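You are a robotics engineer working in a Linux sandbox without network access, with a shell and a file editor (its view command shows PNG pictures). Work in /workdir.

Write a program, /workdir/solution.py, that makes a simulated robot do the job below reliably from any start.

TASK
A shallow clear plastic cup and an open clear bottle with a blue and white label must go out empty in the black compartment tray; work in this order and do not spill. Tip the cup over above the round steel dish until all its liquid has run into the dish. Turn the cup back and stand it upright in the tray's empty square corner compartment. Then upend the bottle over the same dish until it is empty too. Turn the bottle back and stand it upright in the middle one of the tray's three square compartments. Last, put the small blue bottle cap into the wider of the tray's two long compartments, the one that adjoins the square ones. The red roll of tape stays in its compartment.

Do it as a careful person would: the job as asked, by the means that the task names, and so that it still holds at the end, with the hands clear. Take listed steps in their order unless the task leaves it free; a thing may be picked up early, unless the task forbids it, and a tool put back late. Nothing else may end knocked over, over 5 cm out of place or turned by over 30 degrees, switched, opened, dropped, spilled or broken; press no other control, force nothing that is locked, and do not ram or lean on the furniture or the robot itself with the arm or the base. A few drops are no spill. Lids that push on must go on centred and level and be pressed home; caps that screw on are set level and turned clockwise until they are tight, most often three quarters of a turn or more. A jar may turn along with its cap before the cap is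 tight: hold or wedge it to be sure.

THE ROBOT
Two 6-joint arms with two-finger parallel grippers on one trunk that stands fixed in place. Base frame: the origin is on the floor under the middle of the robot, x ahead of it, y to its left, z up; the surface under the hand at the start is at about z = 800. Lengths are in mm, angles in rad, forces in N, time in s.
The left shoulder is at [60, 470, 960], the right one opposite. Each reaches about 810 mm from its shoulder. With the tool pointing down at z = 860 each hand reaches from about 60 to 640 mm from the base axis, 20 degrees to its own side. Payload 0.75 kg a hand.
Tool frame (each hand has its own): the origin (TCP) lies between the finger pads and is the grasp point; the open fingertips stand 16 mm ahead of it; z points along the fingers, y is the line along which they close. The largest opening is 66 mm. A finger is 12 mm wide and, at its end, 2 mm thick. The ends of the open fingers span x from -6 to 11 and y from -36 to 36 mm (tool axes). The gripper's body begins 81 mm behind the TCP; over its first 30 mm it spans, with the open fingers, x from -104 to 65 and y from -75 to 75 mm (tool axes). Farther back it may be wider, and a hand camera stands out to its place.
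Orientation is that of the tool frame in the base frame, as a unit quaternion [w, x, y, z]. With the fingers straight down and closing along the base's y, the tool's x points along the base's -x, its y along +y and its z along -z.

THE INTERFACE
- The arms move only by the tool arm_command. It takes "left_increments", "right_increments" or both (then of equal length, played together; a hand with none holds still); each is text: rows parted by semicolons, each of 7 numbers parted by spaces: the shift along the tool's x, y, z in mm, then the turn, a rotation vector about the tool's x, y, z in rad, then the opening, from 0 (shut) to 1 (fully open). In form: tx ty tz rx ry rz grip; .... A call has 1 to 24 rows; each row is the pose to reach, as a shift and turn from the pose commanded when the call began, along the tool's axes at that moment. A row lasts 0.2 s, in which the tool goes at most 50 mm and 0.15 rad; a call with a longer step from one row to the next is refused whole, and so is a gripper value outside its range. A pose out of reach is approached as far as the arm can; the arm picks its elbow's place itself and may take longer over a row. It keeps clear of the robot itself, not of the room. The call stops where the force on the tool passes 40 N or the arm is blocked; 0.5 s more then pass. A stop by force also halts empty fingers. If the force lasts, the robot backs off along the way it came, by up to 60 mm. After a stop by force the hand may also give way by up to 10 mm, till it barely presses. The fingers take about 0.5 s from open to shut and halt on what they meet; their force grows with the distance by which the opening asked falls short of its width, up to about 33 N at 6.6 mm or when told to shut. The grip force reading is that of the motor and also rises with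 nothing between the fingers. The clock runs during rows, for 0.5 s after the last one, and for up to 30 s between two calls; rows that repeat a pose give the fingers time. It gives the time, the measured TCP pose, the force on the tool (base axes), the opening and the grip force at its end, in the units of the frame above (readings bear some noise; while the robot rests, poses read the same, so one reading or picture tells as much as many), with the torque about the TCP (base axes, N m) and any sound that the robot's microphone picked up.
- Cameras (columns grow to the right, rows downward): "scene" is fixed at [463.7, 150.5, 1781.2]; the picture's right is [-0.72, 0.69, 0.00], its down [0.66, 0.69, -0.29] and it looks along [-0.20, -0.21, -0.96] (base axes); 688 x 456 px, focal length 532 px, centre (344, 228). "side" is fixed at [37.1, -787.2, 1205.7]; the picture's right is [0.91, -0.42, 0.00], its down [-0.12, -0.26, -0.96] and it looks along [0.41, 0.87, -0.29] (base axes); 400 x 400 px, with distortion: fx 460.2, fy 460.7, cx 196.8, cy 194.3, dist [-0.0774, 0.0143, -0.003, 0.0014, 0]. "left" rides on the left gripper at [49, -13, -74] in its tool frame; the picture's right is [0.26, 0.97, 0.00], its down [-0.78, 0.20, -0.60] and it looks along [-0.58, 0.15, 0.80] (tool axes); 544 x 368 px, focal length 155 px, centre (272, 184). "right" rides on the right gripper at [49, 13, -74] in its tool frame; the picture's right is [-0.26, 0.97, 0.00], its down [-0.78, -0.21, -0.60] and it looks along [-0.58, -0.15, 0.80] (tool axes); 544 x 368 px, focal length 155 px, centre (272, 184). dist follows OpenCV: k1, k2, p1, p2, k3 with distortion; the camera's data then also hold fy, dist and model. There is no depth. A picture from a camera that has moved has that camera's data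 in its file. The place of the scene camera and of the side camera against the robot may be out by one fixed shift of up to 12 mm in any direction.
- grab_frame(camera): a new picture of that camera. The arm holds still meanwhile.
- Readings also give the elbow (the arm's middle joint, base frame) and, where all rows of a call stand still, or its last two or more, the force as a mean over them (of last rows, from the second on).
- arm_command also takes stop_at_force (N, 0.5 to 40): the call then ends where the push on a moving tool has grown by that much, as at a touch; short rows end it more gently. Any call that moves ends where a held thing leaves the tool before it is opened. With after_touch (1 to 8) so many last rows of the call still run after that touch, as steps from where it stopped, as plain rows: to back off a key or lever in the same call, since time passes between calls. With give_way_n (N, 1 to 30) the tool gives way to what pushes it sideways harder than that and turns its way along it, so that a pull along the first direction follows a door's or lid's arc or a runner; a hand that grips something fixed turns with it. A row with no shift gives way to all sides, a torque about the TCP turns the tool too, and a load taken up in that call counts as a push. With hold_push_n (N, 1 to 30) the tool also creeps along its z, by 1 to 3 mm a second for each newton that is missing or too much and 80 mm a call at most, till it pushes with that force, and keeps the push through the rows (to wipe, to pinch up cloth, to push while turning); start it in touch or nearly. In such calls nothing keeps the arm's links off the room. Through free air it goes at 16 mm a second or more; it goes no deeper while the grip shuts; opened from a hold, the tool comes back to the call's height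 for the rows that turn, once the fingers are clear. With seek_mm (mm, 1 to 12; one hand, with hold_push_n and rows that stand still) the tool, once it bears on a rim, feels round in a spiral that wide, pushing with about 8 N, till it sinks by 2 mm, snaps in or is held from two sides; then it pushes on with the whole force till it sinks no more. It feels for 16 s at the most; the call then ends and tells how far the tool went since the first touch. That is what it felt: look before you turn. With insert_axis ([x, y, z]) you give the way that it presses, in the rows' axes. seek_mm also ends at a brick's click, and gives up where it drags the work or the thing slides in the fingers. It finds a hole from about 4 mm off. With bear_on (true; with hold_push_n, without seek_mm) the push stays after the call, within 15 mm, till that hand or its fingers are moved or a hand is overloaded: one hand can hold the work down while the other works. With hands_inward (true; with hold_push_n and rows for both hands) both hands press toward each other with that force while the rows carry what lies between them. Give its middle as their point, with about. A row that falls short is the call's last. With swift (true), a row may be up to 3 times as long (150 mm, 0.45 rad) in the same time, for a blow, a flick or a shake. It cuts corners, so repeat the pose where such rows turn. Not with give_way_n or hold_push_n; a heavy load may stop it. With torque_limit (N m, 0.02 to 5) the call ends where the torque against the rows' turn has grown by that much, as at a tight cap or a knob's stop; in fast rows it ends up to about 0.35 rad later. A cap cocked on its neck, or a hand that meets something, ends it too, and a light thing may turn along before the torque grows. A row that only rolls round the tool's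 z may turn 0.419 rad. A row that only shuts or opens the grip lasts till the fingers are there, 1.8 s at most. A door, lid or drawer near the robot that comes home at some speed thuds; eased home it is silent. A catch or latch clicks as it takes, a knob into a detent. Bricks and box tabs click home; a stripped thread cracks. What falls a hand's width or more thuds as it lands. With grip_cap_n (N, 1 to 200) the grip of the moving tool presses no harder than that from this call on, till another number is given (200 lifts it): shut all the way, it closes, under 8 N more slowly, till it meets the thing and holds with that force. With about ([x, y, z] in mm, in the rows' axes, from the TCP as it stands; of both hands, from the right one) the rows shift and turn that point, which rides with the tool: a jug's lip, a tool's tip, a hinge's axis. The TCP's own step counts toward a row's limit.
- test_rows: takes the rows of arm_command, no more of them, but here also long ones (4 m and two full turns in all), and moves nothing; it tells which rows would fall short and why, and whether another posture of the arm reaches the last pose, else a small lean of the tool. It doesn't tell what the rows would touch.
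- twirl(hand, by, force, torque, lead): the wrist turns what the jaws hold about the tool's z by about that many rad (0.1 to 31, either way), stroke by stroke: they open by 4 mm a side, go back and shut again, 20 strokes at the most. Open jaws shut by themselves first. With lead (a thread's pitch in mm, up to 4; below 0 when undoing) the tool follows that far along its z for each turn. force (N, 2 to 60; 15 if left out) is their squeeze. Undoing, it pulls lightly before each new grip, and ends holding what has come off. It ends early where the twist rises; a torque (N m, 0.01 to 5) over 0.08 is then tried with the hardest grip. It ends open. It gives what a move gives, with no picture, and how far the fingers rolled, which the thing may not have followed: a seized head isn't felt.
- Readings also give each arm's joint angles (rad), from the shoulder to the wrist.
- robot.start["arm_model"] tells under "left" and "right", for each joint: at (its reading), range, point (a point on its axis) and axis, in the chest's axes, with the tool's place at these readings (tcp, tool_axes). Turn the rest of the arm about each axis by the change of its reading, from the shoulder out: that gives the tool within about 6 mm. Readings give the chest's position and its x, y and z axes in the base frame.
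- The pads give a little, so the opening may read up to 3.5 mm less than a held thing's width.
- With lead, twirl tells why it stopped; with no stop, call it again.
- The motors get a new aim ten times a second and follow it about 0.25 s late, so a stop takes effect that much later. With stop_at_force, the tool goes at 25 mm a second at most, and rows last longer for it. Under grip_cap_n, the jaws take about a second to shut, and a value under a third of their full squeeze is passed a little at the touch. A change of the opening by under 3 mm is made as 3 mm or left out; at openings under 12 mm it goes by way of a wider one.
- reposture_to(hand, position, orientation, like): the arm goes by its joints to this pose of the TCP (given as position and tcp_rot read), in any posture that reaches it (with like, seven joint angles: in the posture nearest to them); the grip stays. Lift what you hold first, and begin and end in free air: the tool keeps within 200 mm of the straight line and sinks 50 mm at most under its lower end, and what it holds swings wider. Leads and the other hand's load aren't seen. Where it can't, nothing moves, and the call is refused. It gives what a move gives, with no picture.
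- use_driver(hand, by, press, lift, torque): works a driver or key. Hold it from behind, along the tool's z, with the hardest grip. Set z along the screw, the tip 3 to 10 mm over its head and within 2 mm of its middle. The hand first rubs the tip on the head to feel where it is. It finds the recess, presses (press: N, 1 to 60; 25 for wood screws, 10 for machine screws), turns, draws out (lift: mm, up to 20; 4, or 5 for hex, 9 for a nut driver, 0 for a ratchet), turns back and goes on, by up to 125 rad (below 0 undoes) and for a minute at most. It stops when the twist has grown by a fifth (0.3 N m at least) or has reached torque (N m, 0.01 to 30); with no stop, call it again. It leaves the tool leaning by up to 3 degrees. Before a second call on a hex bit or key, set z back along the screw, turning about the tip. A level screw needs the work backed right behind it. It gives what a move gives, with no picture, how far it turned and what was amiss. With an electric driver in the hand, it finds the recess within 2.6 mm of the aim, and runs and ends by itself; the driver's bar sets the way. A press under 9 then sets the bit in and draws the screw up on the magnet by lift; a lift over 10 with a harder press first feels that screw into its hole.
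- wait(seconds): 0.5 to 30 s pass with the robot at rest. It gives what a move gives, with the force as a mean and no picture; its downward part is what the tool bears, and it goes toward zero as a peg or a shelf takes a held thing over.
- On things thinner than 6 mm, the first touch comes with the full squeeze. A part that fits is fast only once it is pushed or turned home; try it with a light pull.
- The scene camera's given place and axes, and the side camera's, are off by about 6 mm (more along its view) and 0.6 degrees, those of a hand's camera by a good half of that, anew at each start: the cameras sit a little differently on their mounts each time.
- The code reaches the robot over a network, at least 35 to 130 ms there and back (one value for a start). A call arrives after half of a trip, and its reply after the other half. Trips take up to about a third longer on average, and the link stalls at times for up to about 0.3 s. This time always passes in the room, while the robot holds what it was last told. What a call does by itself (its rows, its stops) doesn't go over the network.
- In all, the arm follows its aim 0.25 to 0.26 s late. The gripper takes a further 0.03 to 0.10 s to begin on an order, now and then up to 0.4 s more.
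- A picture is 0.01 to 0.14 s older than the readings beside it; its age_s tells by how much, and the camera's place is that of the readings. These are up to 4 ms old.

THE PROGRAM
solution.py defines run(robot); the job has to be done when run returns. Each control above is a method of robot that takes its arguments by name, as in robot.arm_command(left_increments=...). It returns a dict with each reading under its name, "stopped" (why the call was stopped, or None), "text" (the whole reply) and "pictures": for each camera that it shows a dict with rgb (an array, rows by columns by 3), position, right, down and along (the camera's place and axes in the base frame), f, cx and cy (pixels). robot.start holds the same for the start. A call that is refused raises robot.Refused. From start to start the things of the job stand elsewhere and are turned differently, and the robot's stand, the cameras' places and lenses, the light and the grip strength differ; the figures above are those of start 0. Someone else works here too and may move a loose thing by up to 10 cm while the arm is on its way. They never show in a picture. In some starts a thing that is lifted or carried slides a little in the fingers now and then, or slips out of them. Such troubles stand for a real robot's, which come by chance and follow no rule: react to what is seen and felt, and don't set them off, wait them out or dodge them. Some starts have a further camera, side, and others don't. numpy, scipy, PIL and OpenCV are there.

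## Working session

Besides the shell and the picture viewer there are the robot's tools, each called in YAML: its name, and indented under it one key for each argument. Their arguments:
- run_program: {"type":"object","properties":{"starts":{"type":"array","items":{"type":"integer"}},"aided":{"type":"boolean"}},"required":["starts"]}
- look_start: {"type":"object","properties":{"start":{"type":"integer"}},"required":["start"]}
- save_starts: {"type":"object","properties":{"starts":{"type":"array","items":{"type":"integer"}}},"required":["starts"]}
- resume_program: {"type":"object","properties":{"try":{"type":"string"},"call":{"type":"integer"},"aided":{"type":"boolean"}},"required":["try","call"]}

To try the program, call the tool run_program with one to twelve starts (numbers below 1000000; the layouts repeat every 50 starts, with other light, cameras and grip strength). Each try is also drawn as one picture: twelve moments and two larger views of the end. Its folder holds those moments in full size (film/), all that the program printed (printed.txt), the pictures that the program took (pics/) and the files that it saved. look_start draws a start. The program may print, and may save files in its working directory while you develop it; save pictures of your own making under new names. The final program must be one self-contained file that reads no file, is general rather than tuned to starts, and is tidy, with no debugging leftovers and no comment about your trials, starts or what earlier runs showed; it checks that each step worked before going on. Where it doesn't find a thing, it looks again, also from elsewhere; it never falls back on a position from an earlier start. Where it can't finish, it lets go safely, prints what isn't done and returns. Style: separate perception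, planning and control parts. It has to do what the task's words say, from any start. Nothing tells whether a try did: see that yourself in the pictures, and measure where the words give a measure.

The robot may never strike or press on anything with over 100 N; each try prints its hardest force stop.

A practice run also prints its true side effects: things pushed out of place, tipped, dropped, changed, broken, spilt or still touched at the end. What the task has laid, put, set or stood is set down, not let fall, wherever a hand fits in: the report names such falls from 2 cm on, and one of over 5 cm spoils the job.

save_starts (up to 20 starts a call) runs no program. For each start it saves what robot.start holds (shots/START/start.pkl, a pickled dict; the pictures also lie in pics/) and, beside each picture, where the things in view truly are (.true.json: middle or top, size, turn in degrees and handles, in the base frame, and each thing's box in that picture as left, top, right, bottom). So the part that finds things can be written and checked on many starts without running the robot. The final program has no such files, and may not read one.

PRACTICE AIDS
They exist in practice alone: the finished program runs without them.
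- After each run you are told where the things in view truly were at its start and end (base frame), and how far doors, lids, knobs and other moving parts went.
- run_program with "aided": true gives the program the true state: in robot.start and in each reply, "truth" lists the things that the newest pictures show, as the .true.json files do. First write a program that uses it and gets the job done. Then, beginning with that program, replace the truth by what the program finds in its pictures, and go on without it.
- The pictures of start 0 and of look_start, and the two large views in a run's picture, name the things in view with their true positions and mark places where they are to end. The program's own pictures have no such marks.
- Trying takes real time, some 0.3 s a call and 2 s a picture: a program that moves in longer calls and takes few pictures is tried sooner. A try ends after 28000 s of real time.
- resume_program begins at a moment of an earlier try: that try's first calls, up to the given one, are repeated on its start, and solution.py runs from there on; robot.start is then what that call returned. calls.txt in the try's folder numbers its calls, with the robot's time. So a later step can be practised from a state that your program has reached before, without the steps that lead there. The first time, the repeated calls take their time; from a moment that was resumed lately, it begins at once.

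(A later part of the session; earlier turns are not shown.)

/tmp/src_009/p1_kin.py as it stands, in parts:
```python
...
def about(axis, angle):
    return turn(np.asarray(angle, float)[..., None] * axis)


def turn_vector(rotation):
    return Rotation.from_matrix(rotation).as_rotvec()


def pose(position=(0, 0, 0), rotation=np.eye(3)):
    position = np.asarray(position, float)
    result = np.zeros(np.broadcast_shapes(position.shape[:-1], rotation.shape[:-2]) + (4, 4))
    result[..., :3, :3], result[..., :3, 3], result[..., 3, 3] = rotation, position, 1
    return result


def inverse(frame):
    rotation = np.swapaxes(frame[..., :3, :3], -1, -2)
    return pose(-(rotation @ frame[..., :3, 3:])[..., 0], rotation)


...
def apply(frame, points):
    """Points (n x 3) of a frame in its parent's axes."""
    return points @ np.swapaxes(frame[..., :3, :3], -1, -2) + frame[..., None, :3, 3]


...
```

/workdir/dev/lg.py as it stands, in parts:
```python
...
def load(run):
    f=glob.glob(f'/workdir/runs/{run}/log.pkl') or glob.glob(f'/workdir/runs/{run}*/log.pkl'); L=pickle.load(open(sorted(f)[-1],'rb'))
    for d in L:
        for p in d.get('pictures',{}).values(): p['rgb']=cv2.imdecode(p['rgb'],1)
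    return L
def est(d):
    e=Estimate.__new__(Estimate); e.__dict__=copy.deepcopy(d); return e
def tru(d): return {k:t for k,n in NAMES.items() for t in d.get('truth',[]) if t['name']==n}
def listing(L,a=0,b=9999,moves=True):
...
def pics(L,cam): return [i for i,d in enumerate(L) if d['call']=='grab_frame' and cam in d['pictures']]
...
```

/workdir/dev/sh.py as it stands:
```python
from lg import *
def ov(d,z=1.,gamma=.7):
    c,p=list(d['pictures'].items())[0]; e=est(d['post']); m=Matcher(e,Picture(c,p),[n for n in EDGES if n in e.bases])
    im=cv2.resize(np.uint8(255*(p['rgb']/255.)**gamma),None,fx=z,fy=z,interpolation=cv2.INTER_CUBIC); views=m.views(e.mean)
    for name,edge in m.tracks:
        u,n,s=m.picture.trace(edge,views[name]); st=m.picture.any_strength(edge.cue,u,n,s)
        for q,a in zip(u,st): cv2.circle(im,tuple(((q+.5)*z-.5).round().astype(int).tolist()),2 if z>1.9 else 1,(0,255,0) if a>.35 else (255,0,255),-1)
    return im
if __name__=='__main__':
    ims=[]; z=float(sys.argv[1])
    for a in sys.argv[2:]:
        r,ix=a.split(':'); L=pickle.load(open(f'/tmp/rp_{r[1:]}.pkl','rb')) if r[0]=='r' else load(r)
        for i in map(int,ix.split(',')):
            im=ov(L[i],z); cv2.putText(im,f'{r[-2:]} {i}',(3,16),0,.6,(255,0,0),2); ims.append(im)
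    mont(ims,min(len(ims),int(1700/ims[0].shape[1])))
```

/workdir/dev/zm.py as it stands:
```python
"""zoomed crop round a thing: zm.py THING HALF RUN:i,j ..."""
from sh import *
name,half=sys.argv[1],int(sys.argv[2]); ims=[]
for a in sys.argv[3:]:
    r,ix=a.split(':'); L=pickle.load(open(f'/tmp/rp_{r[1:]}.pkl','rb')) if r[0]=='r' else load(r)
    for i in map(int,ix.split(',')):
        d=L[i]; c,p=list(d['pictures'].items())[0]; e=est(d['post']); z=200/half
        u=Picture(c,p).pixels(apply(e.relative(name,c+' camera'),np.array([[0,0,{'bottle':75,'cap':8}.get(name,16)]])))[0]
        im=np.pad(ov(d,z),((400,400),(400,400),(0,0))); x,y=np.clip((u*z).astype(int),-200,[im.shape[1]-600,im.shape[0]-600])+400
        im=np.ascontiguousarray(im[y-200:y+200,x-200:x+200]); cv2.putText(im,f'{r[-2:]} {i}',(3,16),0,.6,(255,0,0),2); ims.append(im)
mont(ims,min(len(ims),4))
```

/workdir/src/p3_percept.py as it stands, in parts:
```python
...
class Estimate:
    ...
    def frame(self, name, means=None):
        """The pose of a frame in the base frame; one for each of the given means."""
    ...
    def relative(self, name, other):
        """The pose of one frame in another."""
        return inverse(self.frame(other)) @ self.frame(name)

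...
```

run_program:
  starts: [2,7,8,9,10,11,12,13]
  aided: true

```text
start 2: the program ran to its end; ended at 311 s after 157 calls; force stops 0; side effects: none; picture: runs/010_start2/film.png
truly, at the start (base frame, mm): clear scrap cup middle [307.0, 145.0, 816.0], turned -168.0 degrees; steel dish middle [363.0, 32.0, 818.0], turned -90.0 degrees; tray top [297.0, -156.0, 804.0], turned -90.0 degrees; alcohol bottle middle [437.0, 159.0, 874.0], turned -178.0 degrees; tray top [297.0, -230.0, 804.0], turned -90.0 degrees; lid middle [440.0, 10.0, 808.0], turned -90.0 degrees; tray top [356.0, -230.0, 804.0], turned -90.0 degrees; parts tray middle [335.0, -230.0, 817.0], turned -90.0 degrees; insulating tape middle [297.0, -304.0, 813.0], turned -90.0 degrees; flight battery middle [535.0, 50.0, 814.0], turned -90.0 degrees; red lead of the blue battery middle [546.0, -25.0, 804.0]; blue battery plug middle [535.0, -79.0, 804.0], turned 0.0 degrees; black lead of the blue battery middle [556.0, -25.0, 803.0]; pitch stick middle [573.0, 267.0, 851.0], turned to 0.0 degrees (shut -26.0, open 26.0); right tricopter motor middle [610.0, -279.0, 822.0], turned to -0.0 degrees (shut 0.0, open 360.0); beeper switch middle [529.0, 360.0, 840.0], slid to 0.0 (shut 0.0, open 10.0)
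truly, at the end (base frame, mm): clear scrap cup middle [294.0, -153.0, 822.0], turned 129.0 degrees; steel dish middle [363.0, 32.0, 818.0], turned -90.0 degrees; tray top [295.0, -155.0, 804.0], turned -90.0 degrees; alcohol bottle middle [294.0, -226.0, 878.0], turned 157.0 degrees; tray top [296.0, -229.0, 804.0], turned -90.0 degrees; lid middle [353.0, -289.0, 812.0], turned 93.0 degrees; tray top [355.0, -229.0, 804.0], turned -90.0 degrees; stubby screwdriver middle [410.0, 570.0, 816.0], turned -110.0 degrees; tail tricopter motor middle [577.0, -533.0, 866.0], turned to -0.0 degrees (shut 0.0, open 360.0); circuit board middle [515.0, 480.0, 804.0], turned -90.0 degrees; throttle stick middle [564.0, 353.0, 849.0], turned to -26.0 degrees (shut -26.0, open 26.0); marker pen middle [280.0, 610.0, 809.0], turned -80.0 degrees; insulating tape middle [296.0, -303.0, 813.0], turned -90.0 degrees; radio transmitter middle [569.0, 310.0, 818.0], turned -90.0 degrees; pitch stick middle [573.0, 267.0, 851.0], turned to 0.0 degrees (shut -26.0, open 26.0); flight battery middle [440.0, -710.0, 814.0], turned -90.0 degrees
truly, parts that move: pitch stick turns from -26 (shut) to 26 (open) degrees: 0 at the start, 0 to 0 on the way, 0 at the end; right tricopter motor turns from 0 (shut) to 360 (open) degrees: -0 at the start, -0 to -0 on the way, -0 at the end; beeper switch slides from 0 (shut) to 10 (open) mm: 0 at the start, 0 to 0 on the way, 0 at the end; throttle stick turns from -26 (shut) to 26 (open) degrees: -26 at the start, -26 to -26 on the way, -26 at the end; tail tricopter motor turns from 0 (shut) to 360 (open) degrees: -0 at the start, -0 to -0 on the way, -0 at the end; arming switch slides from 0 (shut) to 10 (open) mm: 0 at the start, 0 to 0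 on the way, 0 at the end; front left motor turns from 0 (shut) to 360 (open) degrees: -0 at the start, -0 to -0 on the way, -0 at the end; flight camera turns from 0 (shut) to 50 (open) degrees: 17 at the start, 17 to 17 on the way, 17 at the end
Done.

start 7: the program ran to its end; ended at 341 s after 183 calls; force stops 0; side effects: none; picture: runs/010_start7/film.png
truly, at the start (base frame, mm): clear scrap cup middle [409.0, 234.0, 816.0], turned -34.0 degrees; steel dish middle [361.0, 10.0, 818.0], turned 10.0 degrees; tray top [347.0, -106.0, 804.0], turned -90.0 degrees; alcohol bottle middle [473.0, 121.0, 874.0], turned -177.0 degrees; tray top [347.0, -180.0, 804.0], turned -90.0 degrees; lid middle [490.0, 60.0, 808.0], turned -90.0 degrees; tray top [406.0, -180.0, 804.0], turned -90.0 degrees; parts tray middle [385.0, -180.0, 817.0], turned -90.0 degrees; insulating tape middle [347.0, -254.0, 813.0], turned -90.0 degrees; flight battery middle [585.0, 100.0, 814.0], turned -90.0 degrees; red lead of the blue battery middle [596.0, 25.0, 804.0]
truly, at the end (base frame, mm): clear scrap cup middle [345.0, -104.0, 822.0], turned -103.0 degrees; steel dish middle [361.0, 10.0, 818.0], turned 10.0 degrees; tray top [346.0, -105.0, 804.0], turned -90.0 degrees; alcohol bottle middle [352.0, -177.0, 878.0], turned 167.0 degrees; tray top [346.0, -179.0, 804.0], turned -90.0 degrees; lid middle [404.0, -238.0, 812.0], turned 4.0 degrees; tray top [405.0, -179.0, 804.0], turned -90.0 degrees; stubby screwdriver middle [460.0, 620.0, 816.0], turned -110.0 degrees; tail tricopter motor middle [627.0, -483.0, 866.0], turned to -0.0 degrees (shut 0.0, open 360.0); marker pen middle [330.0, 660.0, 809.0], turned -80.0 degrees; clockwise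 spare propeller middle [390.0, -660.0, 803.0], turned -78.0 degrees; throttle stick middle [614.0, 403.0, 849.0], turned to -26.0 degrees (shut -26.0, open 26.0); anticlockwise spare propeller middle [330.0, -660.0, 803.0], turned -96.0 degrees; circuit board middle [565.0, 530.0, 804.0], turned -90.0 degrees; flight battery middle [490.0, -660.0, 814.0], turned -90.0 degrees; insulating tape middle [347.0, -254.0, 813.0], turned -90.0 degrees
truly, parts that move: throttle stick turns from -26 (shut) to 26 (open) degrees: -26 at the start, -26 to -26 on the way, -26 at the end; pitch stick turns from -26 (shut) to 26 (open) degrees: 0 at the start, 0 to 0 on the way, 0 at the end; arming switch slides from 0 (shut) to 10 (open) mm: 0 at the start, 0 to 0 on the way, 0 at the end; beeper switch slides from 0 (shut) to 10 (open) mm: 0 at the start, 0 to 0 on the way, 0 at the end; radio power switch slides from 0 (shut) to 10 (open) mm: 0 at the start, 0 to 0 on the way, 0 at the end; tail tricopter motor turns from 0 (shut) to 360 (open) degrees: -0 at the start, -0 to -0 on the way, -0 at the end; right tricopter motor turns from 0 (shut) to 360 (open) degrees: -0 at the start, -0 to -0 on the way, -0 at the end; flight camera turns from 0 (shut) to 50 (open) degrees: 17 at the start, 17 to 17 on the way, 17 at the end
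Done.

start 8: the program ran to its end; ended at 345 s after 178 calls; force stops 0; side effects: none; picture: runs/010_start8/film.png
truly, at the start (base frame, mm): clear scrap cup middle [330.0, 266.0, 816.0], turned -23.0 degrees; steel dish middle [339.0, 56.0, 818.0], turned 139.0 degrees; tray top [347.0, -106.0, 804.0], turned -90.0 degrees; alcohol bottle middle [463.0, 181.0, 874.0], turned -155.0 degrees; tray top [347.0, -180.0, 804.0], turned -90.0 degrees; lid middle [490.0, 60.0, 808.0], turned -90.0 degrees; tray top [406.0, -180.0, 804.0], turned -90.0 degrees; parts tray middle [385.0, -180.0, 817.0], turned -90.0 degrees; insulating tape middle [347.0, -254.0, 813.0], turned -90.0 degrees; blue battery plug middle [585.0, -29.0, 804.0], turned 0.0 degrees; flight battery middle [585.0, 100.0, 814.0], turned -90.0 degrees; red lead of the blue battery middle [596.0, 25.0, 804.0]; black lead of the blue battery middle [606.0, 25.0, 803.0]
truly, at the end (base frame, mm): clear scrap cup middle [345.0, -105.0, 822.0], turned 154.0 degrees; steel dish middle [339.0, 56.0, 818.0], turned 139.0 degrees; tray top [347.0, -106.0, 804.0], turned -90.0 degrees; alcohol bottle middle [347.0, -182.0, 878.0], turned 174.0 degrees; tray top [347.0, -180.0, 804.0], turned -90.0 degrees; lid middle [407.0, -240.0, 812.0], turned 82.0 degrees; tray top [406.0, -180.0, 804.0], turned -90.0 degrees; beeper switch middle [579.0, 410.0, 840.0], slid to 0.0 (shut 0.0, open 10.0); stubby screwdriver middle [460.0, 620.0, 816.0], turned -110.0 degrees; tail tricopter motor middle [627.0, -483.0, 866.0], turned to -0.0 degrees (shut 0.0, open 360.0); marker pen middle [330.0, 660.0, 809.0], turned -80.0 degrees; throttle stick middle [614.0, 403.0, 849.0], turned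 to -26.0 degrees (shut -26.0, open 26.0); anticlockwise spare propeller middle [330.0, -660.0, 803.0], turned -96.0 degrees; clockwise spare propeller middle [390.0, -660.0, 803.0], turned -78.0 degrees; circuit board middle [565.0, 530.0, 804.0], turned -90.0 degrees; arming switch middle [579.0, 320.0, 840.0], slid to 0.0 (shut 0.0, open 10.0)
truly, parts that move: tail tricopter motor turns from 0 (shut) to 360 (open) degrees: -0 at the start, -0 to -0 on the way, -0 at the end; beeper switch slides from 0 (shut) to 10 (open) mm: 0 at the start, 0 to 0 on the way, 0 at the end; throttle stick turns from -26 (shut) to 26 (open) degrees: -26 at the start, -26 to -26 on the way, -26 at the end; arming switch slides from 0 (shut) to 10 (open) mm: 0 at the start, 0 to 0 on the way, 0 at the end; pitch stick turns from -26 (shut) to 26 (open) degrees: 0 at the start, 0 to 0 on the way, 0 at the end; radio power switch slides from 0 (shut) to 10 (open) mm: 0 at the start, 0 to 0 on the way, 0 at the end; right tricopter motor turns from 0 (shut) to 360 (open) degrees: -0 at the start, -0 to -0 on the way, -0 at the end; flight camera turns from 0 (shut) to 50 (open) degrees: 17 at the start, 17 to 17 on the way, 17 at the end
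Done.

start 9: the program ran to its end; ended at 274 s after 146 calls; force stops 0; side effects: none; picture: runs/010_start9/film.png
truly, at the start (base frame, mm): clear scrap cup middle [406.0, 191.0, 816.0], turned -38.0 degrees; steel dish middle [355.0, -50.0, 818.0], turned -90.0 degrees; tray top [297.0, -156.0, 804.0], turned -90.0 degrees; alcohol bottle middle [304.0, 56.0, 874.0], turned -94.0 degrees; tray top [297.0, -230.0, 804.0], turned -90.0 degrees; lid middle [440.0, 10.0, 808.0], turned -90.0 degrees; tray top [356.0, -230.0, 804.0], turned -90.0 degrees; parts tray middle [335.0, -230.0, 817.0], turned -90.0 degrees; insulating tape middle [297.0, -304.0, 813.0], turned -90.0 degrees; flight battery middle [535.0, 50.0, 814.0], turned -90.0 degrees; blue battery plug middle [535.0, -78.0, 804.0], turned 0.0 degrees; arming switch middle [529.0, 270.0, 840.0], slid to 0.0 (shut 0.0, open 10.0); red lead of the blue battery middle [546.0, -25.0, 804.0]; black lead of the blue battery middle [556.0, -25.0, 803.0]; pitch stick middle [573.0, 267.0, 851.0], turned to 0.0 degrees (shut -26.0, open 26.0); right tricopter motor middle [610.0, -279.0, 822.0], turned to -0.0 degrees (shut 0.0, open 360.0)
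truly, at the end (base frame, mm): clear scrap cup middle [294.0, -153.0, 825.0], turned -93.0 degrees; steel dish middle [355.0, -50.0, 818.0], turned -90.0 degrees; tray top [294.0, -155.0, 804.0], turned -89.0 degrees; alcohol bottle middle [296.0, -226.0, 878.0], turned -11.0 degrees; tray top [295.0, -229.0, 804.0], turned -89.0 degrees; lid middle [353.0, -155.0, 812.0], turned 39.0 degrees; tray top [354.0, -228.0, 804.0], turned -89.0 degrees; stubby screwdriver middle [410.0, 570.0, 816.0], turned -110.0 degrees; tail tricopter motor middle [577.0, -533.0, 866.0], turned to -0.0 degrees (shut 0.0, open 360.0); beeper switch middle [529.0, 360.0, 840.0], slid to 0.0 (shut 0.0, open 10.0); circuit board middle [515.0, 480.0, 804.0], turned -90.0 degrees; throttle stick middle [564.0, 353.0, 849.0], turned to -26.0 degrees (shut -26.0, open 26.0); marker pen middle [280.0, 610.0, 809.0], turned -80.0 degrees; insulating tape middle [296.0, -303.0, 813.0], turned -90.0 degrees; arming switch middle [529.0, 270.0, 840.0], slid to 0.0 (shut 0.0, open 10.0); radio power switch middle [577.0, 315.0, 840.0], slid to 0.0 (shut 0.0, open 10.0)
truly, parts that move: arming switch slides from 0 (shut) to 10 (open) mm: 0 at the start, 0 to 0 on the way, 0 at the end; pitch stick turns from -26 (shut) to 26 (open) degrees: 0 at the start, 0 to 0 on the way, 0 at the end; right tricopter motor turns from 0 (shut) to 360 (open) degrees: -0 at the start, -0 to -0 on the way, -0 at the end; tail tricopter motor turns from 0 (shut) to 360 (open) degrees: -0 at the start, -0 to -0 on the way, -0 at the end; beeper switch slides from 0 (shut) to 10 (open) mm: 0 at the start, 0 to 0 on the way, 0 at the end; throttle stick turns from -26 (shut) to 26 (open) degrees: -26 at the start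, -26 to -26 on the way, -26 at the end; radio power switch slides from 0 (shut) to 10 (open) mm: 0 at the start, 0 to 0 on the way, 0 at the end; front left motor turns from 0 (shut) to 360 (open) degrees: -0 at the start, -0 to -0 on the way, -0 at the end
Done.

start 10: the program ran to its end; ended at 325 s after 176 calls; force stops 0; side effects: none; picture: runs/010_start10/film.png
truly, at the start (base frame, mm): clear scrap cup middle [426.0, 208.0, 816.0], turned 73.0 degrees; steel dish middle [336.0, -44.0, 818.0], turned -4.0 degrees; tray top [297.0, -156.0, 804.0], turned -90.0 degrees; alcohol bottle middle [294.0, 150.0, 874.0], turned 83.0 degrees; tray top [297.0, -230.0, 804.0], turned -90.0 degrees; lid middle [440.0, 10.0, 808.0], turned -90.0 degrees; tray top [356.0, -230.0, 804.0], turned -90.0 degrees; parts tray middle [335.0, -230.0, 817.0], turned -90.0 degrees; insulating tape middle [297.0, -304.0, 813.0], turned -90.0 degrees; flight battery middle [535.0, 50.0, 814.0], turned -90.0 degrees; blue battery plug middle [535.0, -79.0, 804.0], turned 0.0 degrees; red lead of the blue battery middle [546.0, -25.0, 804.0]; pitch stick middle [573.0, 267.0, 851.0], turned to 0.0 degrees (shut -26.0, open 26.0); black lead of the blue battery middle [556.0, -25.0, 803.0]; radio transmitter middle [569.0, 310.0, 818.0], turned -90.0 degrees; throttle stick middle [564.0, 353.0, 849.0], turned to -26.0 degrees (shut -26.0, open 26.0)
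truly, at the end (base frame, mm): clear scrap cup middle [297.0, -154.0, 826.0], turned 140.0 degrees; steel dish middle [336.0, -44.0, 818.0], turned -4.0 degrees; tray top [298.0, -155.0, 804.0], turned -90.0 degrees; alcohol bottle middle [298.0, -231.0, 878.0], turned 153.0 degrees; tray top [297.0, -229.0, 804.0], turned -90.0 degrees; lid middle [360.0, -156.0, 812.0], turned 21.0 degrees; tray top [357.0, -230.0, 804.0], turned -90.0 degrees; stubby screwdriver middle [410.0, 570.0, 816.0], turned -110.0 degrees; tail tricopter motor middle [577.0, -533.0, 866.0], turned to -0.0 degrees (shut 0.0, open 360.0); beeper switch middle [529.0, 360.0, 840.0], slid to 0.0 (shut 0.0, open 10.0); circuit board middle [515.0, 480.0, 804.0], turned -90.0 degrees; throttle stick middle [564.0, 353.0, 849.0], turned to -26.0 degrees (shut -26.0, open 26.0); marker pen middle [280.0, 610.0, 809.0], turned -80.0 degrees; insulating tape middle [297.0, -303.0, 813.0], turned -90.0 degrees; arming switch middle [529.0, 270.0, 840.0], slid to 0.0 (shut 0.0, open 10.0); radio power switch middle [577.0, 315.0, 840.0], slid to 0.0 (shut 0.0, open 10.0)
truly, parts that move: pitch stick turns from -26 (shut) to 26 (open) degrees: 0 at the start, 0 to 0 on the way, 0 at the end; throttle stick turns from -26 (shut) to 26 (open) degrees: -26 at the start, -26 to -26 on the way, -26 at the end; tail tricopter motor turns from 0 (shut) to 360 (open) degrees: -0 at the start, -0 to -0 on the way, -0 at the end; arming switch slides from 0 (shut) to 10 (open) mm: 0 at the start, 0 to 0 on the way, 0 at the end; flight camera turns from 0 (shut) to 50 (open) degrees: 17 at the start, 17 to 17 on the way, 17 at the end; front left motor turns from 0 (shut) to 360 (open) degrees: -0 at the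 start, -0 to -0 on the way, -0 at the end; right tricopter motor turns from 0 (shut) to 360 (open) degrees: -0 at the start, -0 to -0 on the way, -0 at the end; beeper switch slides from 0 (shut) to 10 (open) mm: 0 at the start, 0 to 0 on the way, 0 at the end
Done.

start 11: the program ran to its end; ended at 344 s after 192 calls; force stops 0; side effects: none; picture: runs/010_start11/film.png
truly, at the start (base frame, mm): clear scrap cup middle [436.0, 299.0, 816.0], turned -112.0 degrees; steel dish middle [344.0, 47.0, 818.0], turned 174.0 degrees; tray top [347.0, -106.0, 804.0], turned -90.0 degrees; alcohol bottle middle [488.0, 198.0, 874.0], turned 74.0 degrees; tray top [347.0, -180.0, 804.0], turned -90.0 degrees; lid middle [490.0, 60.0, 808.0], turned -90.0 degrees; tray top [406.0, -180.0, 804.0], turned -90.0 degrees; parts tray middle [385.0, -180.0, 817.0], turned -90.0 degrees; insulating tape middle [347.0, -254.0, 813.0], turned -90.0 degrees; arming switch middle [579.0, 320.0, 840.0], slid to 0.0 (shut 0.0, open 10.0); flight battery middle [585.0, 100.0, 814.0], turned -90.0 degrees; pitch stick middle [623.0, 317.0, 851.0], turned to 0.0 degrees (shut -26.0, open 26.0); blue battery plug middle [585.0, -29.0, 804.0], turned 0.0 degrees
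truly, at the end (base frame, mm): clear scrap cup middle [345.0, -104.0, 826.0], turned 171.0 degrees; steel dish middle [344.0, 47.0, 818.0], turned 174.0 degrees; tray top [347.0, -105.0, 804.0], turned -90.0 degrees; alcohol bottle middle [340.0, -177.0, 878.0], turned 56.0 degrees; tray top [347.0, -179.0, 804.0], turned -90.0 degrees; lid middle [406.0, -239.0, 812.0], turned -15.0 degrees; tray top [406.0, -179.0, 804.0], turned -90.0 degrees; tail tricopter motor middle [627.0, -483.0, 866.0], turned to -0.0 degrees (shut 0.0, open 360.0); stubby screwdriver middle [460.0, 620.0, 816.0], turned -110.0 degrees; marker pen middle [330.0, 660.0, 809.0], turned -80.0 degrees; throttle stick middle [614.0, 403.0, 849.0], turned to -26.0 degrees (shut -26.0, open 26.0); clockwise spare propeller middle [390.0, -660.0, 803.0], turned -78.0 degrees; anticlockwise spare propeller middle [330.0, -660.0, 803.0], turned -96.0 degrees; flight battery middle [490.0, -660.0, 814.0], turned -90.0 degrees; circuit board middle [565.0, 530.0, 804.0], turned -90.0 degrees; insulating tape middle [347.0, -253.0, 813.0], turned -90.0 degrees
truly, parts that move: arming switch slides from 0 (shut) to 10 (open) mm: 0 at the start, 0 to 0 on the way, 0 at the end; pitch stick turns from -26 (shut) to 26 (open) degrees: 0 at the start, 0 to 0 on the way, 0 at the end; tail tricopter motor turns from 0 (shut) to 360 (open) degrees: -0 at the start, -0 to -0 on the way, -0 at the end; throttle stick turns from -26 (shut) to 26 (open) degrees: -26 at the start, -26 to -26 on the way, -26 at the end; beeper switch slides from 0 (shut) to 10 (open) mm: 0 at the start, 0 to 0 on the way, 0 at the end; radio power switch slides from 0 (shut) to 10 (open) mm: 0 at the start, 0 to 0 on the way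, 0 at the end; flight camera turns from 0 (shut) to 50 (open) degrees: 17 at the start, 17 to 17 on the way, 17 at the end; right tricopter motor turns from 0 (shut) to 360 (open) degrees: -0 at the start, -0 to -0 on the way, -0 at the end
bottle: the bottle can't be lined up with the dish
Done.

start 12: the program ran to its end; ended at 332 s after 176 calls; force stops 0; side effects: none; picture: runs/010_start12/film.png
truly, at the start (base frame, mm): clear scrap cup middle [341.0, 310.0, 816.0], turned -87.0 degrees; steel dish middle [292.0, 110.0, 818.0], turned -81.0 degrees; tray top [297.0, -56.0, 804.0], turned -90.0 degrees; alcohol bottle middle [456.0, 281.0, 874.0], turned 26.0 degrees; tray top [297.0, -130.0, 804.0], turned -90.0 degrees; lid middle [440.0, 110.0, 808.0], turned -90.0 degrees; tray top [356.0, -130.0, 804.0], turned -90.0 degrees; parts tray middle [335.0, -130.0, 817.0], turned -90.0 degrees; insulating tape middle [297.0, -204.0, 813.0], turned -90.0 degrees; blue battery plug middle [535.0, 22.0, 804.0], turned 0.0 degrees; red lead of the blue battery middle [546.0, 75.0, 804.0]; black lead of the blue battery middle [556.0, 75.0, 803.0]; flight battery middle [535.0, 150.0, 814.0], turned -90.0 degrees; arming switch middle [529.0, 370.0, 840.0], slid to 0.0 (shut 0.0, open 10.0); right tricopter motor middle [610.0, -179.0, 822.0], turned to -0.0 degrees (shut 0.0, open 360.0); thin bamboo skewer middle [649.0, -54.0, 809.0], turned 131.0 degrees
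truly, at the end (base frame, mm): clear scrap cup middle [296.0, -55.0, 822.0], turned 103.0 degrees; steel dish middle [292.0, 110.0, 818.0], turned -81.0 degrees; tray top [297.0, -56.0, 804.0], turned -90.0 degrees; alcohol bottle middle [288.0, -124.0, 878.0], turned 26.0 degrees; lid middle [354.0, -190.0, 812.0], turned -8.0 degrees; tray top [356.0, -130.0, 804.0], turned -90.0 degrees; tail tricopter motor middle [577.0, -433.0, 866.0], turned to -0.0 degrees (shut 0.0, open 360.0); throttle stick middle [564.0, 453.0, 849.0], turned to -26.0 degrees (shut -26.0, open 26.0); arming switch middle [529.0, 370.0, 840.0], slid to 0.0 (shut 0.0, open 10.0); flight battery middle [440.0, -610.0, 814.0], turned -90.0 degrees; clockwise spare propeller middle [340.0, -610.0, 803.0], turned -78.0 degrees; pitch stick middle [573.0, 367.0, 851.0], turned to 0.0 degrees (shut -26.0, open 26.0); anticlockwise spare propeller middle [280.0, -610.0, 803.0], turned -96.0 degrees; radio transmitter middle [569.0, 410.0, 818.0], turned -90.0 degrees; circuit board middle [515.0, 580.0, 804.0], turned -90.0 degrees; stubby screwdriver middle [410.0, 670.0, 816.0], turned -110.0 degrees
truly, parts that move: arming switch slides from 0 (shut) to 10 (open) mm: 0 at the start, 0 to 0 on the way, 0 at the end; right tricopter motor turns from 0 (shut) to 360 (open) degrees: -0 at the start, -0 to -0 on the way, -0 at the end; tail tricopter motor turns from 0 (shut) to 360 (open) degrees: -0 at the start, -0 to -0 on the way, -0 at the end; throttle stick turns from -26 (shut) to 26 (open) degrees: -26 at the start, -26 to -26 on the way, -26 at the end; pitch stick turns from -26 (shut) to 26 (open) degrees: 0 at the start, 0 to 0 on the way, 0 at the end; beeper switch slides from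 0 (shut) to 10 (open) mm: 0 at the start, 0 to 0 on the way, 0 at the end; radio power switch slides from 0 (shut) to 10 (open) mm: 0 at the start, 0 to 0 on the way, 0 at the end; flight camera turns from 0 (shut) to 50 (open) degrees: 17 at the start, 17 to 17 on the way, 17 at the end
Done.

start 13: the program ran to its end; ended at 304 s after 150 calls; force stops 0; side effects: none; picture: runs/010_start13/film.png
truly, at the start (base frame, mm): clear scrap cup middle [284.0, 247.0, 816.0], turned 104.0 degrees; steel dish middle [309.0, -48.0, 818.0], turned -1.0 degrees; tray top [297.0, -156.0, 804.0], turned -90.0 degrees; alcohol bottle middle [280.0, 61.0, 874.0], turned -144.0 degrees; tray top [297.0, -230.0, 804.0], turned -90.0 degrees; lid middle [440.0, 10.0, 808.0], turned -90.0 degrees; tray top [356.0, -230.0, 804.0], turned -90.0 degrees; parts tray middle [335.0, -230.0, 817.0], turned -90.0 degrees; insulating tape middle [297.0, -304.0, 813.0], turned -90.0 degrees; blue battery plug middle [535.0, -78.0, 804.0], turned 0.0 degrees; flight battery middle [535.0, 50.0, 814.0], turned -90.0 degrees; red lead of the blue battery middle [546.0, -25.0, 804.0]; black lead of the blue battery middle [556.0, -25.0, 803.0]; right tricopter motor middle [610.0, -279.0, 822.0], turned to -0.0 degrees (shut 0.0, open 360.0); thin bamboo skewer middle [649.0, -154.0, 809.0], turned 131.0 degrees; radio transmitter middle [569.0, 310.0, 818.0], turned -90.0 degrees
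truly, at the end (base frame, mm): clear scrap cup middle [296.0, -155.0, 824.0], turned -132.0 degrees; steel dish middle [309.0, -48.0, 818.0], turned -1.0 degrees; tray top [297.0, -156.0, 804.0], turned -90.0 degrees; alcohol bottle middle [301.0, -231.0, 878.0], turned -66.0 degrees; tray top [297.0, -230.0, 804.0], turned -90.0 degrees; lid middle [355.0, -290.0, 812.0], turned 38.0 degrees; tray top [356.0, -230.0, 804.0], turned -90.0 degrees; stubby screwdriver middle [410.0, 570.0, 816.0], turned -110.0 degrees; tail tricopter motor middle [577.0, -533.0, 866.0], turned to -0.0 degrees (shut 0.0, open 360.0); beeper switch middle [529.0, 360.0, 840.0], slid to 0.0 (shut 0.0, open 10.0); circuit board middle [515.0, 480.0, 804.0], turned -90.0 degrees; marker pen middle [280.0, 610.0, 809.0], turned -80.0 degrees; insulating tape middle [297.0, -304.0, 813.0], turned -90.0 degrees; arming switch middle [529.0, 270.0, 840.0], slid to 0.0 (shut 0.0, open 10.0); pitch stick middle [573.0, 267.0, 851.0], turned to 0.0 degrees (shut -26.0, open 26.0); radio transmitter middle [569.0, 310.0, 818.0], turned -90.0 degrees
truly, parts that move: right tricopter motor turns from 0 (shut) to 360 (open) degrees: -0 at the start, -0 to -0 on the way, -0 at the end; board holder thumbscrew turns from 0 (shut) to 300 (open) degrees: 300 at the start, 300 to 300 on the way, 300 at the end; beeper switch slides from 0 (shut) to 10 (open) mm: 0 at the start, 0 to 0 on the way, 0 at the end; arming switch slides from 0 (shut) to 10 (open) mm: 0 at the start, 0 to 0 on the way, 0 at the end; pitch stick turns from -26 (shut) to 26 (open) degrees: 0 at the start, 0 to 0 on the way, 0 at the end; tail tricopter motor turns from 0 (shut) to 360 (open) degrees: -0 at the start, -0 to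 -0 on the way, -0 at the end; front left motor turns from 0 (shut) to 360 (open) degrees: -0 at the start, -0 to -0 on the way, -0 at the end; flight camera turns from 0 (shut) to 50 (open) degrees: 17 at the start, 17 to 17 on the way, 17 at the end
Done.
```

```bash
cd /workdir/dev; export OMP_NUM_THREADS=1 OPENBLAS_NUM_THREADS=1; cat > tl.py <<'E'
from lg import *
def in_tray(T,k):
    tr=pose([*T['tray']['centre'][:2],800],about(Z,np.radians(T['tray']['yaw']+90))); return ','.join('%d'%round(v) for v in apply(inverse(tr),np.array([T[k]['centre']]))[0])+'t%d'%T[k]['tilt']
def track(L,a=0,b=9999):
    last={}; out=[]; T={}; held=None; rel=None
    for i,d in enumerate(L):
        if not a<=i<=b: continue
        if d['call']=='note':
            w=d['text'].split()
            if w[0]=='errand': out.append(f"|{i} {w[1]} {w[2][0]}{float(w[3]):.0f}")
            elif w[0]=='pour': out.append(f"p{w[2]}/{float(w[3]):.0f}")
            elif w[0]=='gripped': held=w[1]
            elif w[0] not in ('amiss','search','retry','tilt','goal'): out.append(f"<{i} {d['text'][:70]}>")
        if d.get('stopped'): out.append(f"<{i} STOP {d['stopped'][:100]}>")
        T.update(tru(d))
        if held and d['call']=='arm_command':
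            txt=[v for k,v in d['kw'].items() if 'incre' in k][0]
            if float(txt.split()[-1])>0: out.append(f"let@{i} {rel}"); last.pop(held,None); wait=held; held=None
            elif held in T and 'tray' in T: rel=in_tray(T,held)
        for k,t in tru(d).items():
            c=np.array(t['centre'])
            if k!=held:
                if k in last and np.abs(c-last[k]).max()>=(2 if k=='tray' else 5 if k=='dish' else 12): out.append(f"<{i} MOVED {k}{(c-last[k]).astype(int)}t{t.get('tilt')}>"); last[k]=c
                last.setdefault(k,c)
    print(' '.join(out),'|| END',*[in_tray(T,k) for k in ('cup','bottle','cap')])
if __name__=='__main__':
    for r in sorted(glob.glob(f'/workdir/runs/{sys.argv[1]}*/log.pkl')): print(r.split('/')[-2][4:],end=' '); track(pickle.load(open(r,'rb')))
E
python tl.py 010
```

```text
start10 |14 cup l53 p0.9/115 let@61 -38,76,31t1 |69 bottle r23 p3.01/151 let@127 -37,0,78t1 |135 cap r67 let@173 25,74,15t12 <184 lookout left cap> <194 lookout right cap> <211 lookout left cap> <223 lookout right cap> || END -38,76,26t2 -37,-1,78t0 25,74,12t0
start11 |14 cup l60 p0.68/115 let@59 -40,74,29t1 |67 bottle l23 <100 TROUBLE the bottle can't be lined up with the dish> p2.85/138 let@139 -38,0,82t1 |147 cap l74 let@179 48,190,9t3 |186 cap r67 let@219 21,-60,14t6 || END -40,75,26t1 -45,2,78t0 21,-60,12t0
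start12 |14 cup l60 p0.75/115 let@58 -39,75,28t1 |66 bottle l23 p2.86/139 let@120 -40,1,81t1 |128 cap l90 let@157 55,204,8t1 |163 cap r67 let@196 19,-60,15t3 || END -39,75,22t1 -47,6,78t0 19,-60,12t0
start13 |14 cup l53 p2.33/116 let@70 -39,75,27t1 |78 bottle r23 p3.2/150 let@130 -38,-1,81t3 |138 cap r67 let@175 20,-60,13t5 || END -39,75,24t1 -34,-1,78t0 20,-60,12t0
start2 |14 cup r60 p1.51/115 let@61 -40,76,27t3 |68 bottle l23 p2.87/139 let@127 -37,0,84t1 |136 cap r67 let@175 19,-60,14t3 || END -40,76,22t3 -40,3,78t0 19,-60,12t0
start7 |14 cup l60 p0.64/115 let@62 -39,75,29t1 |70 bottle r23 p2.93/138 let@126 -36,1,79t3 |134 cap l74 let@168 -33,286,8t2 |174 cap r67 let@211 20,-59,12t1 || END -39,75,22t0 -32,2,78t0 20,-59,12t0
start8 |14 cup l53 p0.63/115 let@59 -38,75,29t1 |67 bottle l23 p2.88/139 let@115 -38,0,80t1 |123 cap l74 let@157 50,213,9t4 |164 cap r67 let@198 22,-60,14t8 || END -40,75,22t0 -38,-2,78t0 22,-60,12t0
start9 |14 cup l60 p2.38/115 let@60 -39,74,31t1 <60 MOVED tray[-2  1  0]t0> |68 bottle r23 p2.98/150 let@123 -38,4,78t1 |131 cap r67 let@172 20,73,15t9 || END -38,77,25t4 -37,4,78t0 21,74,12t0
```

```bash
cd /workdir/dev; export OMP_NUM_THREADS=1 OPENBLAS_NUM_THREADS=1; python - <<'E'
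from lg import *
L=load('010_start11')
for i in range(80,112):
    d=L[i]
    if 'post' in d:
        e=est(d['post']); T=tru(d); h=e.relative('bottle','left'); m=d['match']
        print(i,list(d['pictures'])[0][0],h[:3,3].round(1),h[:3,2].round(3),'spin',turn_vector(e.relative('grip','left')[:3,:3]).round(2),'dish',e.frame('dish')[:2,3].round(1),'%.2f'%m['shares'].get('bottle',0),T.get('bottle',{}).get('tilt'))
L=load('010_start12')
for i in range(112,128):
    d=L[i]; T=tru(d)
    print(i,d['call'][:4],T['bottle']['centre'] if 'bottle' in T else '',T.get('bottle',{}).get('tilt'),(d.get('left_position'),d.get('left_finger_gap'),d.get('left_wrist_force')) if 'left_position' in d else '',d.get('off',''))
E
```

```text
81 l [80.6 -0.6 28.9] [-0.92 -0.   -0.39] spin [-0.   -0.01  0.  ] dish [341.9  45.6] 0.70 0
85 l [80.9  0.3 28. ] [-0.92 -0.   -0.39] spin [-0.  0.  0.] dish [341.9  45.6] 0.70 0
87 l [81.   0.1 27.7] [-0.92  0.   -0.39] spin [0.01 0.   0.  ] dish [341.9  45.6] 0.75 0
89 l [81.1  0.2 27.7] [-0.92 -0.   -0.39] spin [ 0. -0.  0.] dish [342.8  45.4] 0.45 7
90 s [82.   1.2 25. ] [-0.93 -0.02 -0.37] spin [-0.07  0.02 -0.01] dish [341.8  45.6] 0.93 7
92 l [81.6  0.5 26. ] [-0.93 -0.   -0.38] spin [-0.05  0.02 -0.02] dish [341.9  45.9] 0.66 6
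93 s [81.7  1.1 25.6] [-0.93 -0.01 -0.38] spin [-0.15  0.01 -0.05] dish [342.2  46. ] 0.70 6
95 l [81.6  0.4 25.8] [-0.93 -0.   -0.37] spin [-0.13  0.02 -0.05] dish [342.2  46.1] 0.68 6
96 s [82.4  0.9 24.6] [-0.93 -0.01 -0.37] spin [-0.28  0.02 -0.11] dish [342.4  46.1] 0.72 6
98 l [81.6  0.5 26.3] [-0.93 -0.   -0.38] spin [-0.27  0.01 -0.11] dish [342.4  46.2] 0.66 6
99 s [80.5  1.7 29.3] [-0.91 -0.02 -0.41] spin [-0.34 -0.02 -0.13] dish [342.4  46.2] 0.82 6
102 s [80.4  0.8 30. ] [-0.91 -0.01 -0.41] spin [-0.38 -0.02 -0.15] dish [342.4  46.2] 0.82 6
106 s [80.4  0.8 30. ] [-0.91 -0.01 -0.41] spin [-0.38 -0.02 -0.15] dish [342.5  46.1] 0.00 2
109 l [81.7  0.5 25.7] [-0.93 -0.01 -0.38] spin [-0.38  0.01 -0.15] dish [342.6  45.7] 0.52 9
110 s [82.1  0.9 24.4] [-0.93 -0.01 -0.36] spin [-0.39  0.03 -0.15] dish [342.1  45.9] 0.95 9
112 grab [297.0, -130.0, 918.0] 2  
113 grab [297.0, -130.0, 918.0] 2  
114 arm_ [298.0, -130.0, 897.0] 1 ([290.0, -141.6, 906.4], 51.4, [1.0, -1.0, 4.8]) [ 1.17  0.79 -1.86]
115 arm_ [297.0, -127.0, 901.0] 2 ([290.2, -141.3, 910.1], 50.7, [2.6, -3.7, -8.0]) [1.87 1.03 1.98]
116 arm_ [296.0, -127.0, 899.0] 2 ([288.8, -141.7, 907.7], 50.7, [-0.4, 5.0, 4.9]) [-0.27  0.42 -0.5 ]
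117 grab [296.0, -127.0, 899.0] 2  
118 arm_ [295.0, -129.0, 881.0] 1 ([288.7, -144.0, 889.8], 50.7, [-5.0, 12.4, 3.2]) [-0.12 -0.53  1.46]
119 grab [295.0, -129.0, 881.0] 1  
120 arm_ [295.0, -131.0, 878.0] 0 ([288.6, -144.2, 889.9], 65.7, [1.0, -3.1, -4.1]) 
121 arm_ [288.0, -124.0, 878.0] 0 ([241.5, -98.2, 890.4], 65.7, [6.4, -13.4, -7.5]) [0.61 0.17 0.69]
122 grab [288.0, -124.0, 878.0] 0  
123 arm_ [288.0, -124.0, 878.0] 0 ([428.6, 356.6, 1075.8], 65.7, [2.4, -1.1, -7.8]) 
124 arm_ [288.0, -124.0, 878.0] 0 ([368.5, 476.1, 1119.7], 65.7, [1.4, -1.0, -7.8]) [ 0.66 -2.31 -1.03]
125 arm_ [288.0, -124.0, 878.0] 0 ([368.7, 476.0, 1119.8], 65.7, [6.0, 0.5, 4.7]) 
126 grab [288.0, -124.0, 878.0] 0  
127 grab [288.0, -124.0, 878.0] 0  
```

```bash
cd /workdir/dev; export OMP_NUM_THREADS=1 OPENBLAS_NUM_THREADS=1; python - <<'E'
from lg import *
L=load('010_start12'); e=est(L[119]['post']); print(np.degrees(np.arctan2(*e.frame('left')[1::-1,2])),np.degrees(np.arctan2(*e.frame('bottle')[1::-1,0])))
L=load('010_start10'); listing(L,170,232,False)
E
python zm.py cap 40 010_start10:175,179,188,203 | tail -1
```

```text
Traceback (most recent call last):
  File "<stdin>", line 2, in <module>
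KeyError: 'post'
Traceback (most recent call last):
  File "/workdir/dev/zm.py", line 7, in <module>
    d=L[i]; c,p=list(d['pictures'].items())[0]; e=est(d['post']); z=200/half
                     ~^^^^^^^^^^^^
KeyError: 'pictures'
```

```bash
cd /workdir/dev; export OMP_NUM_THREADS=1 OPENBLAS_NUM_THREADS=1; python - <<'E'
from lg import *
L=load('010_start12'); e=est(L[119]['est']); print(np.degrees(np.arctan2(*e.frame('left')[1::-1,2])),np.degrees(np.arctan2(*e.frame('bottle')[1::-1,0])))
L=load('010_start10')
for i in range(168,234):
    d=L[i]
    if d['call']=='note': print(i,d['text'],end='; ')
    elif 'post' in d: m=d['match']; print(i,list(d['pictures'])[0][0],'%.2f/%d'%(m['shares'].get('cap',-1),m['counts'].get('cap',0)),end='; ')
E
```

```text
-64.56917657602884 -44.9190317508018
169 r 0.73/11; 170 s 0.75/4; 175 r 0.78/18; 176 amiss dish 0.45/22; 180 s -1.00/0; 181 search cap scene 0.59258336 [ 356.4 -154.8]; 182 retry cap 0.54 None; 183 amiss cap 0.54/24; 184 lookout left cap; 185 l -1.00/0; 187 l -1.00/0; 189 l -1.00/0; 191 l 0.56/9; 192 amiss dish 0.38/29; 194 lookout right cap; 195 r -1.00/0; 197 r 0.75/24; 199 s -1.00/0; 200 search cap scene 0.588205 [ 356.4 -154.8]; 201 retry cap 0.58 None; 202 amiss cap 0.58/24; 203 s -1.00/0; 204 search cap scene 0.5931967 [ 356.4 -155.6]; 205 retry cap 0.54 None; 206 amiss cap 0.54/24; 207 s -1.00/0; 208 search cap scene 0.5932656 [ 356.4 -155.6]; 209 retry cap 0.54 None; 210 amiss cap 0.54/24; 211 lookout left cap; 212 l -1.00/0; 214 l -1.00/0; 216 l -1.00/0; 218 l -1.00/0; 219 search cap left 0.60548013 [ 358.  -153.2]; 220 retry cap 0.58 None; 221 amiss cap 0.58/12 dish 0.41/29; 223 lookout right cap; 224 r -1.00/0; 226 r 0.79/24; 227 amiss dish 0.49/39; Traceback (most recent call last):
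  File "<stdin>", line 5, in <module>
IndexError: list index out of range
```

```bash
cd /workdir/dev; export OMP_NUM_THREADS=1 OPENBLAS_NUM_THREADS=1; python - <<'E'
from lg import *
for r in ('010_start9','010_start7','010_start13'):
    L=load(r); print(r,pics(L,'scene')[-1],end=' ')
E
python zm.py cap 25 010_start10:180,197,218,175 | tail -1
```

```text
010_start9 182 010_start7 220 010_start13 185 
```

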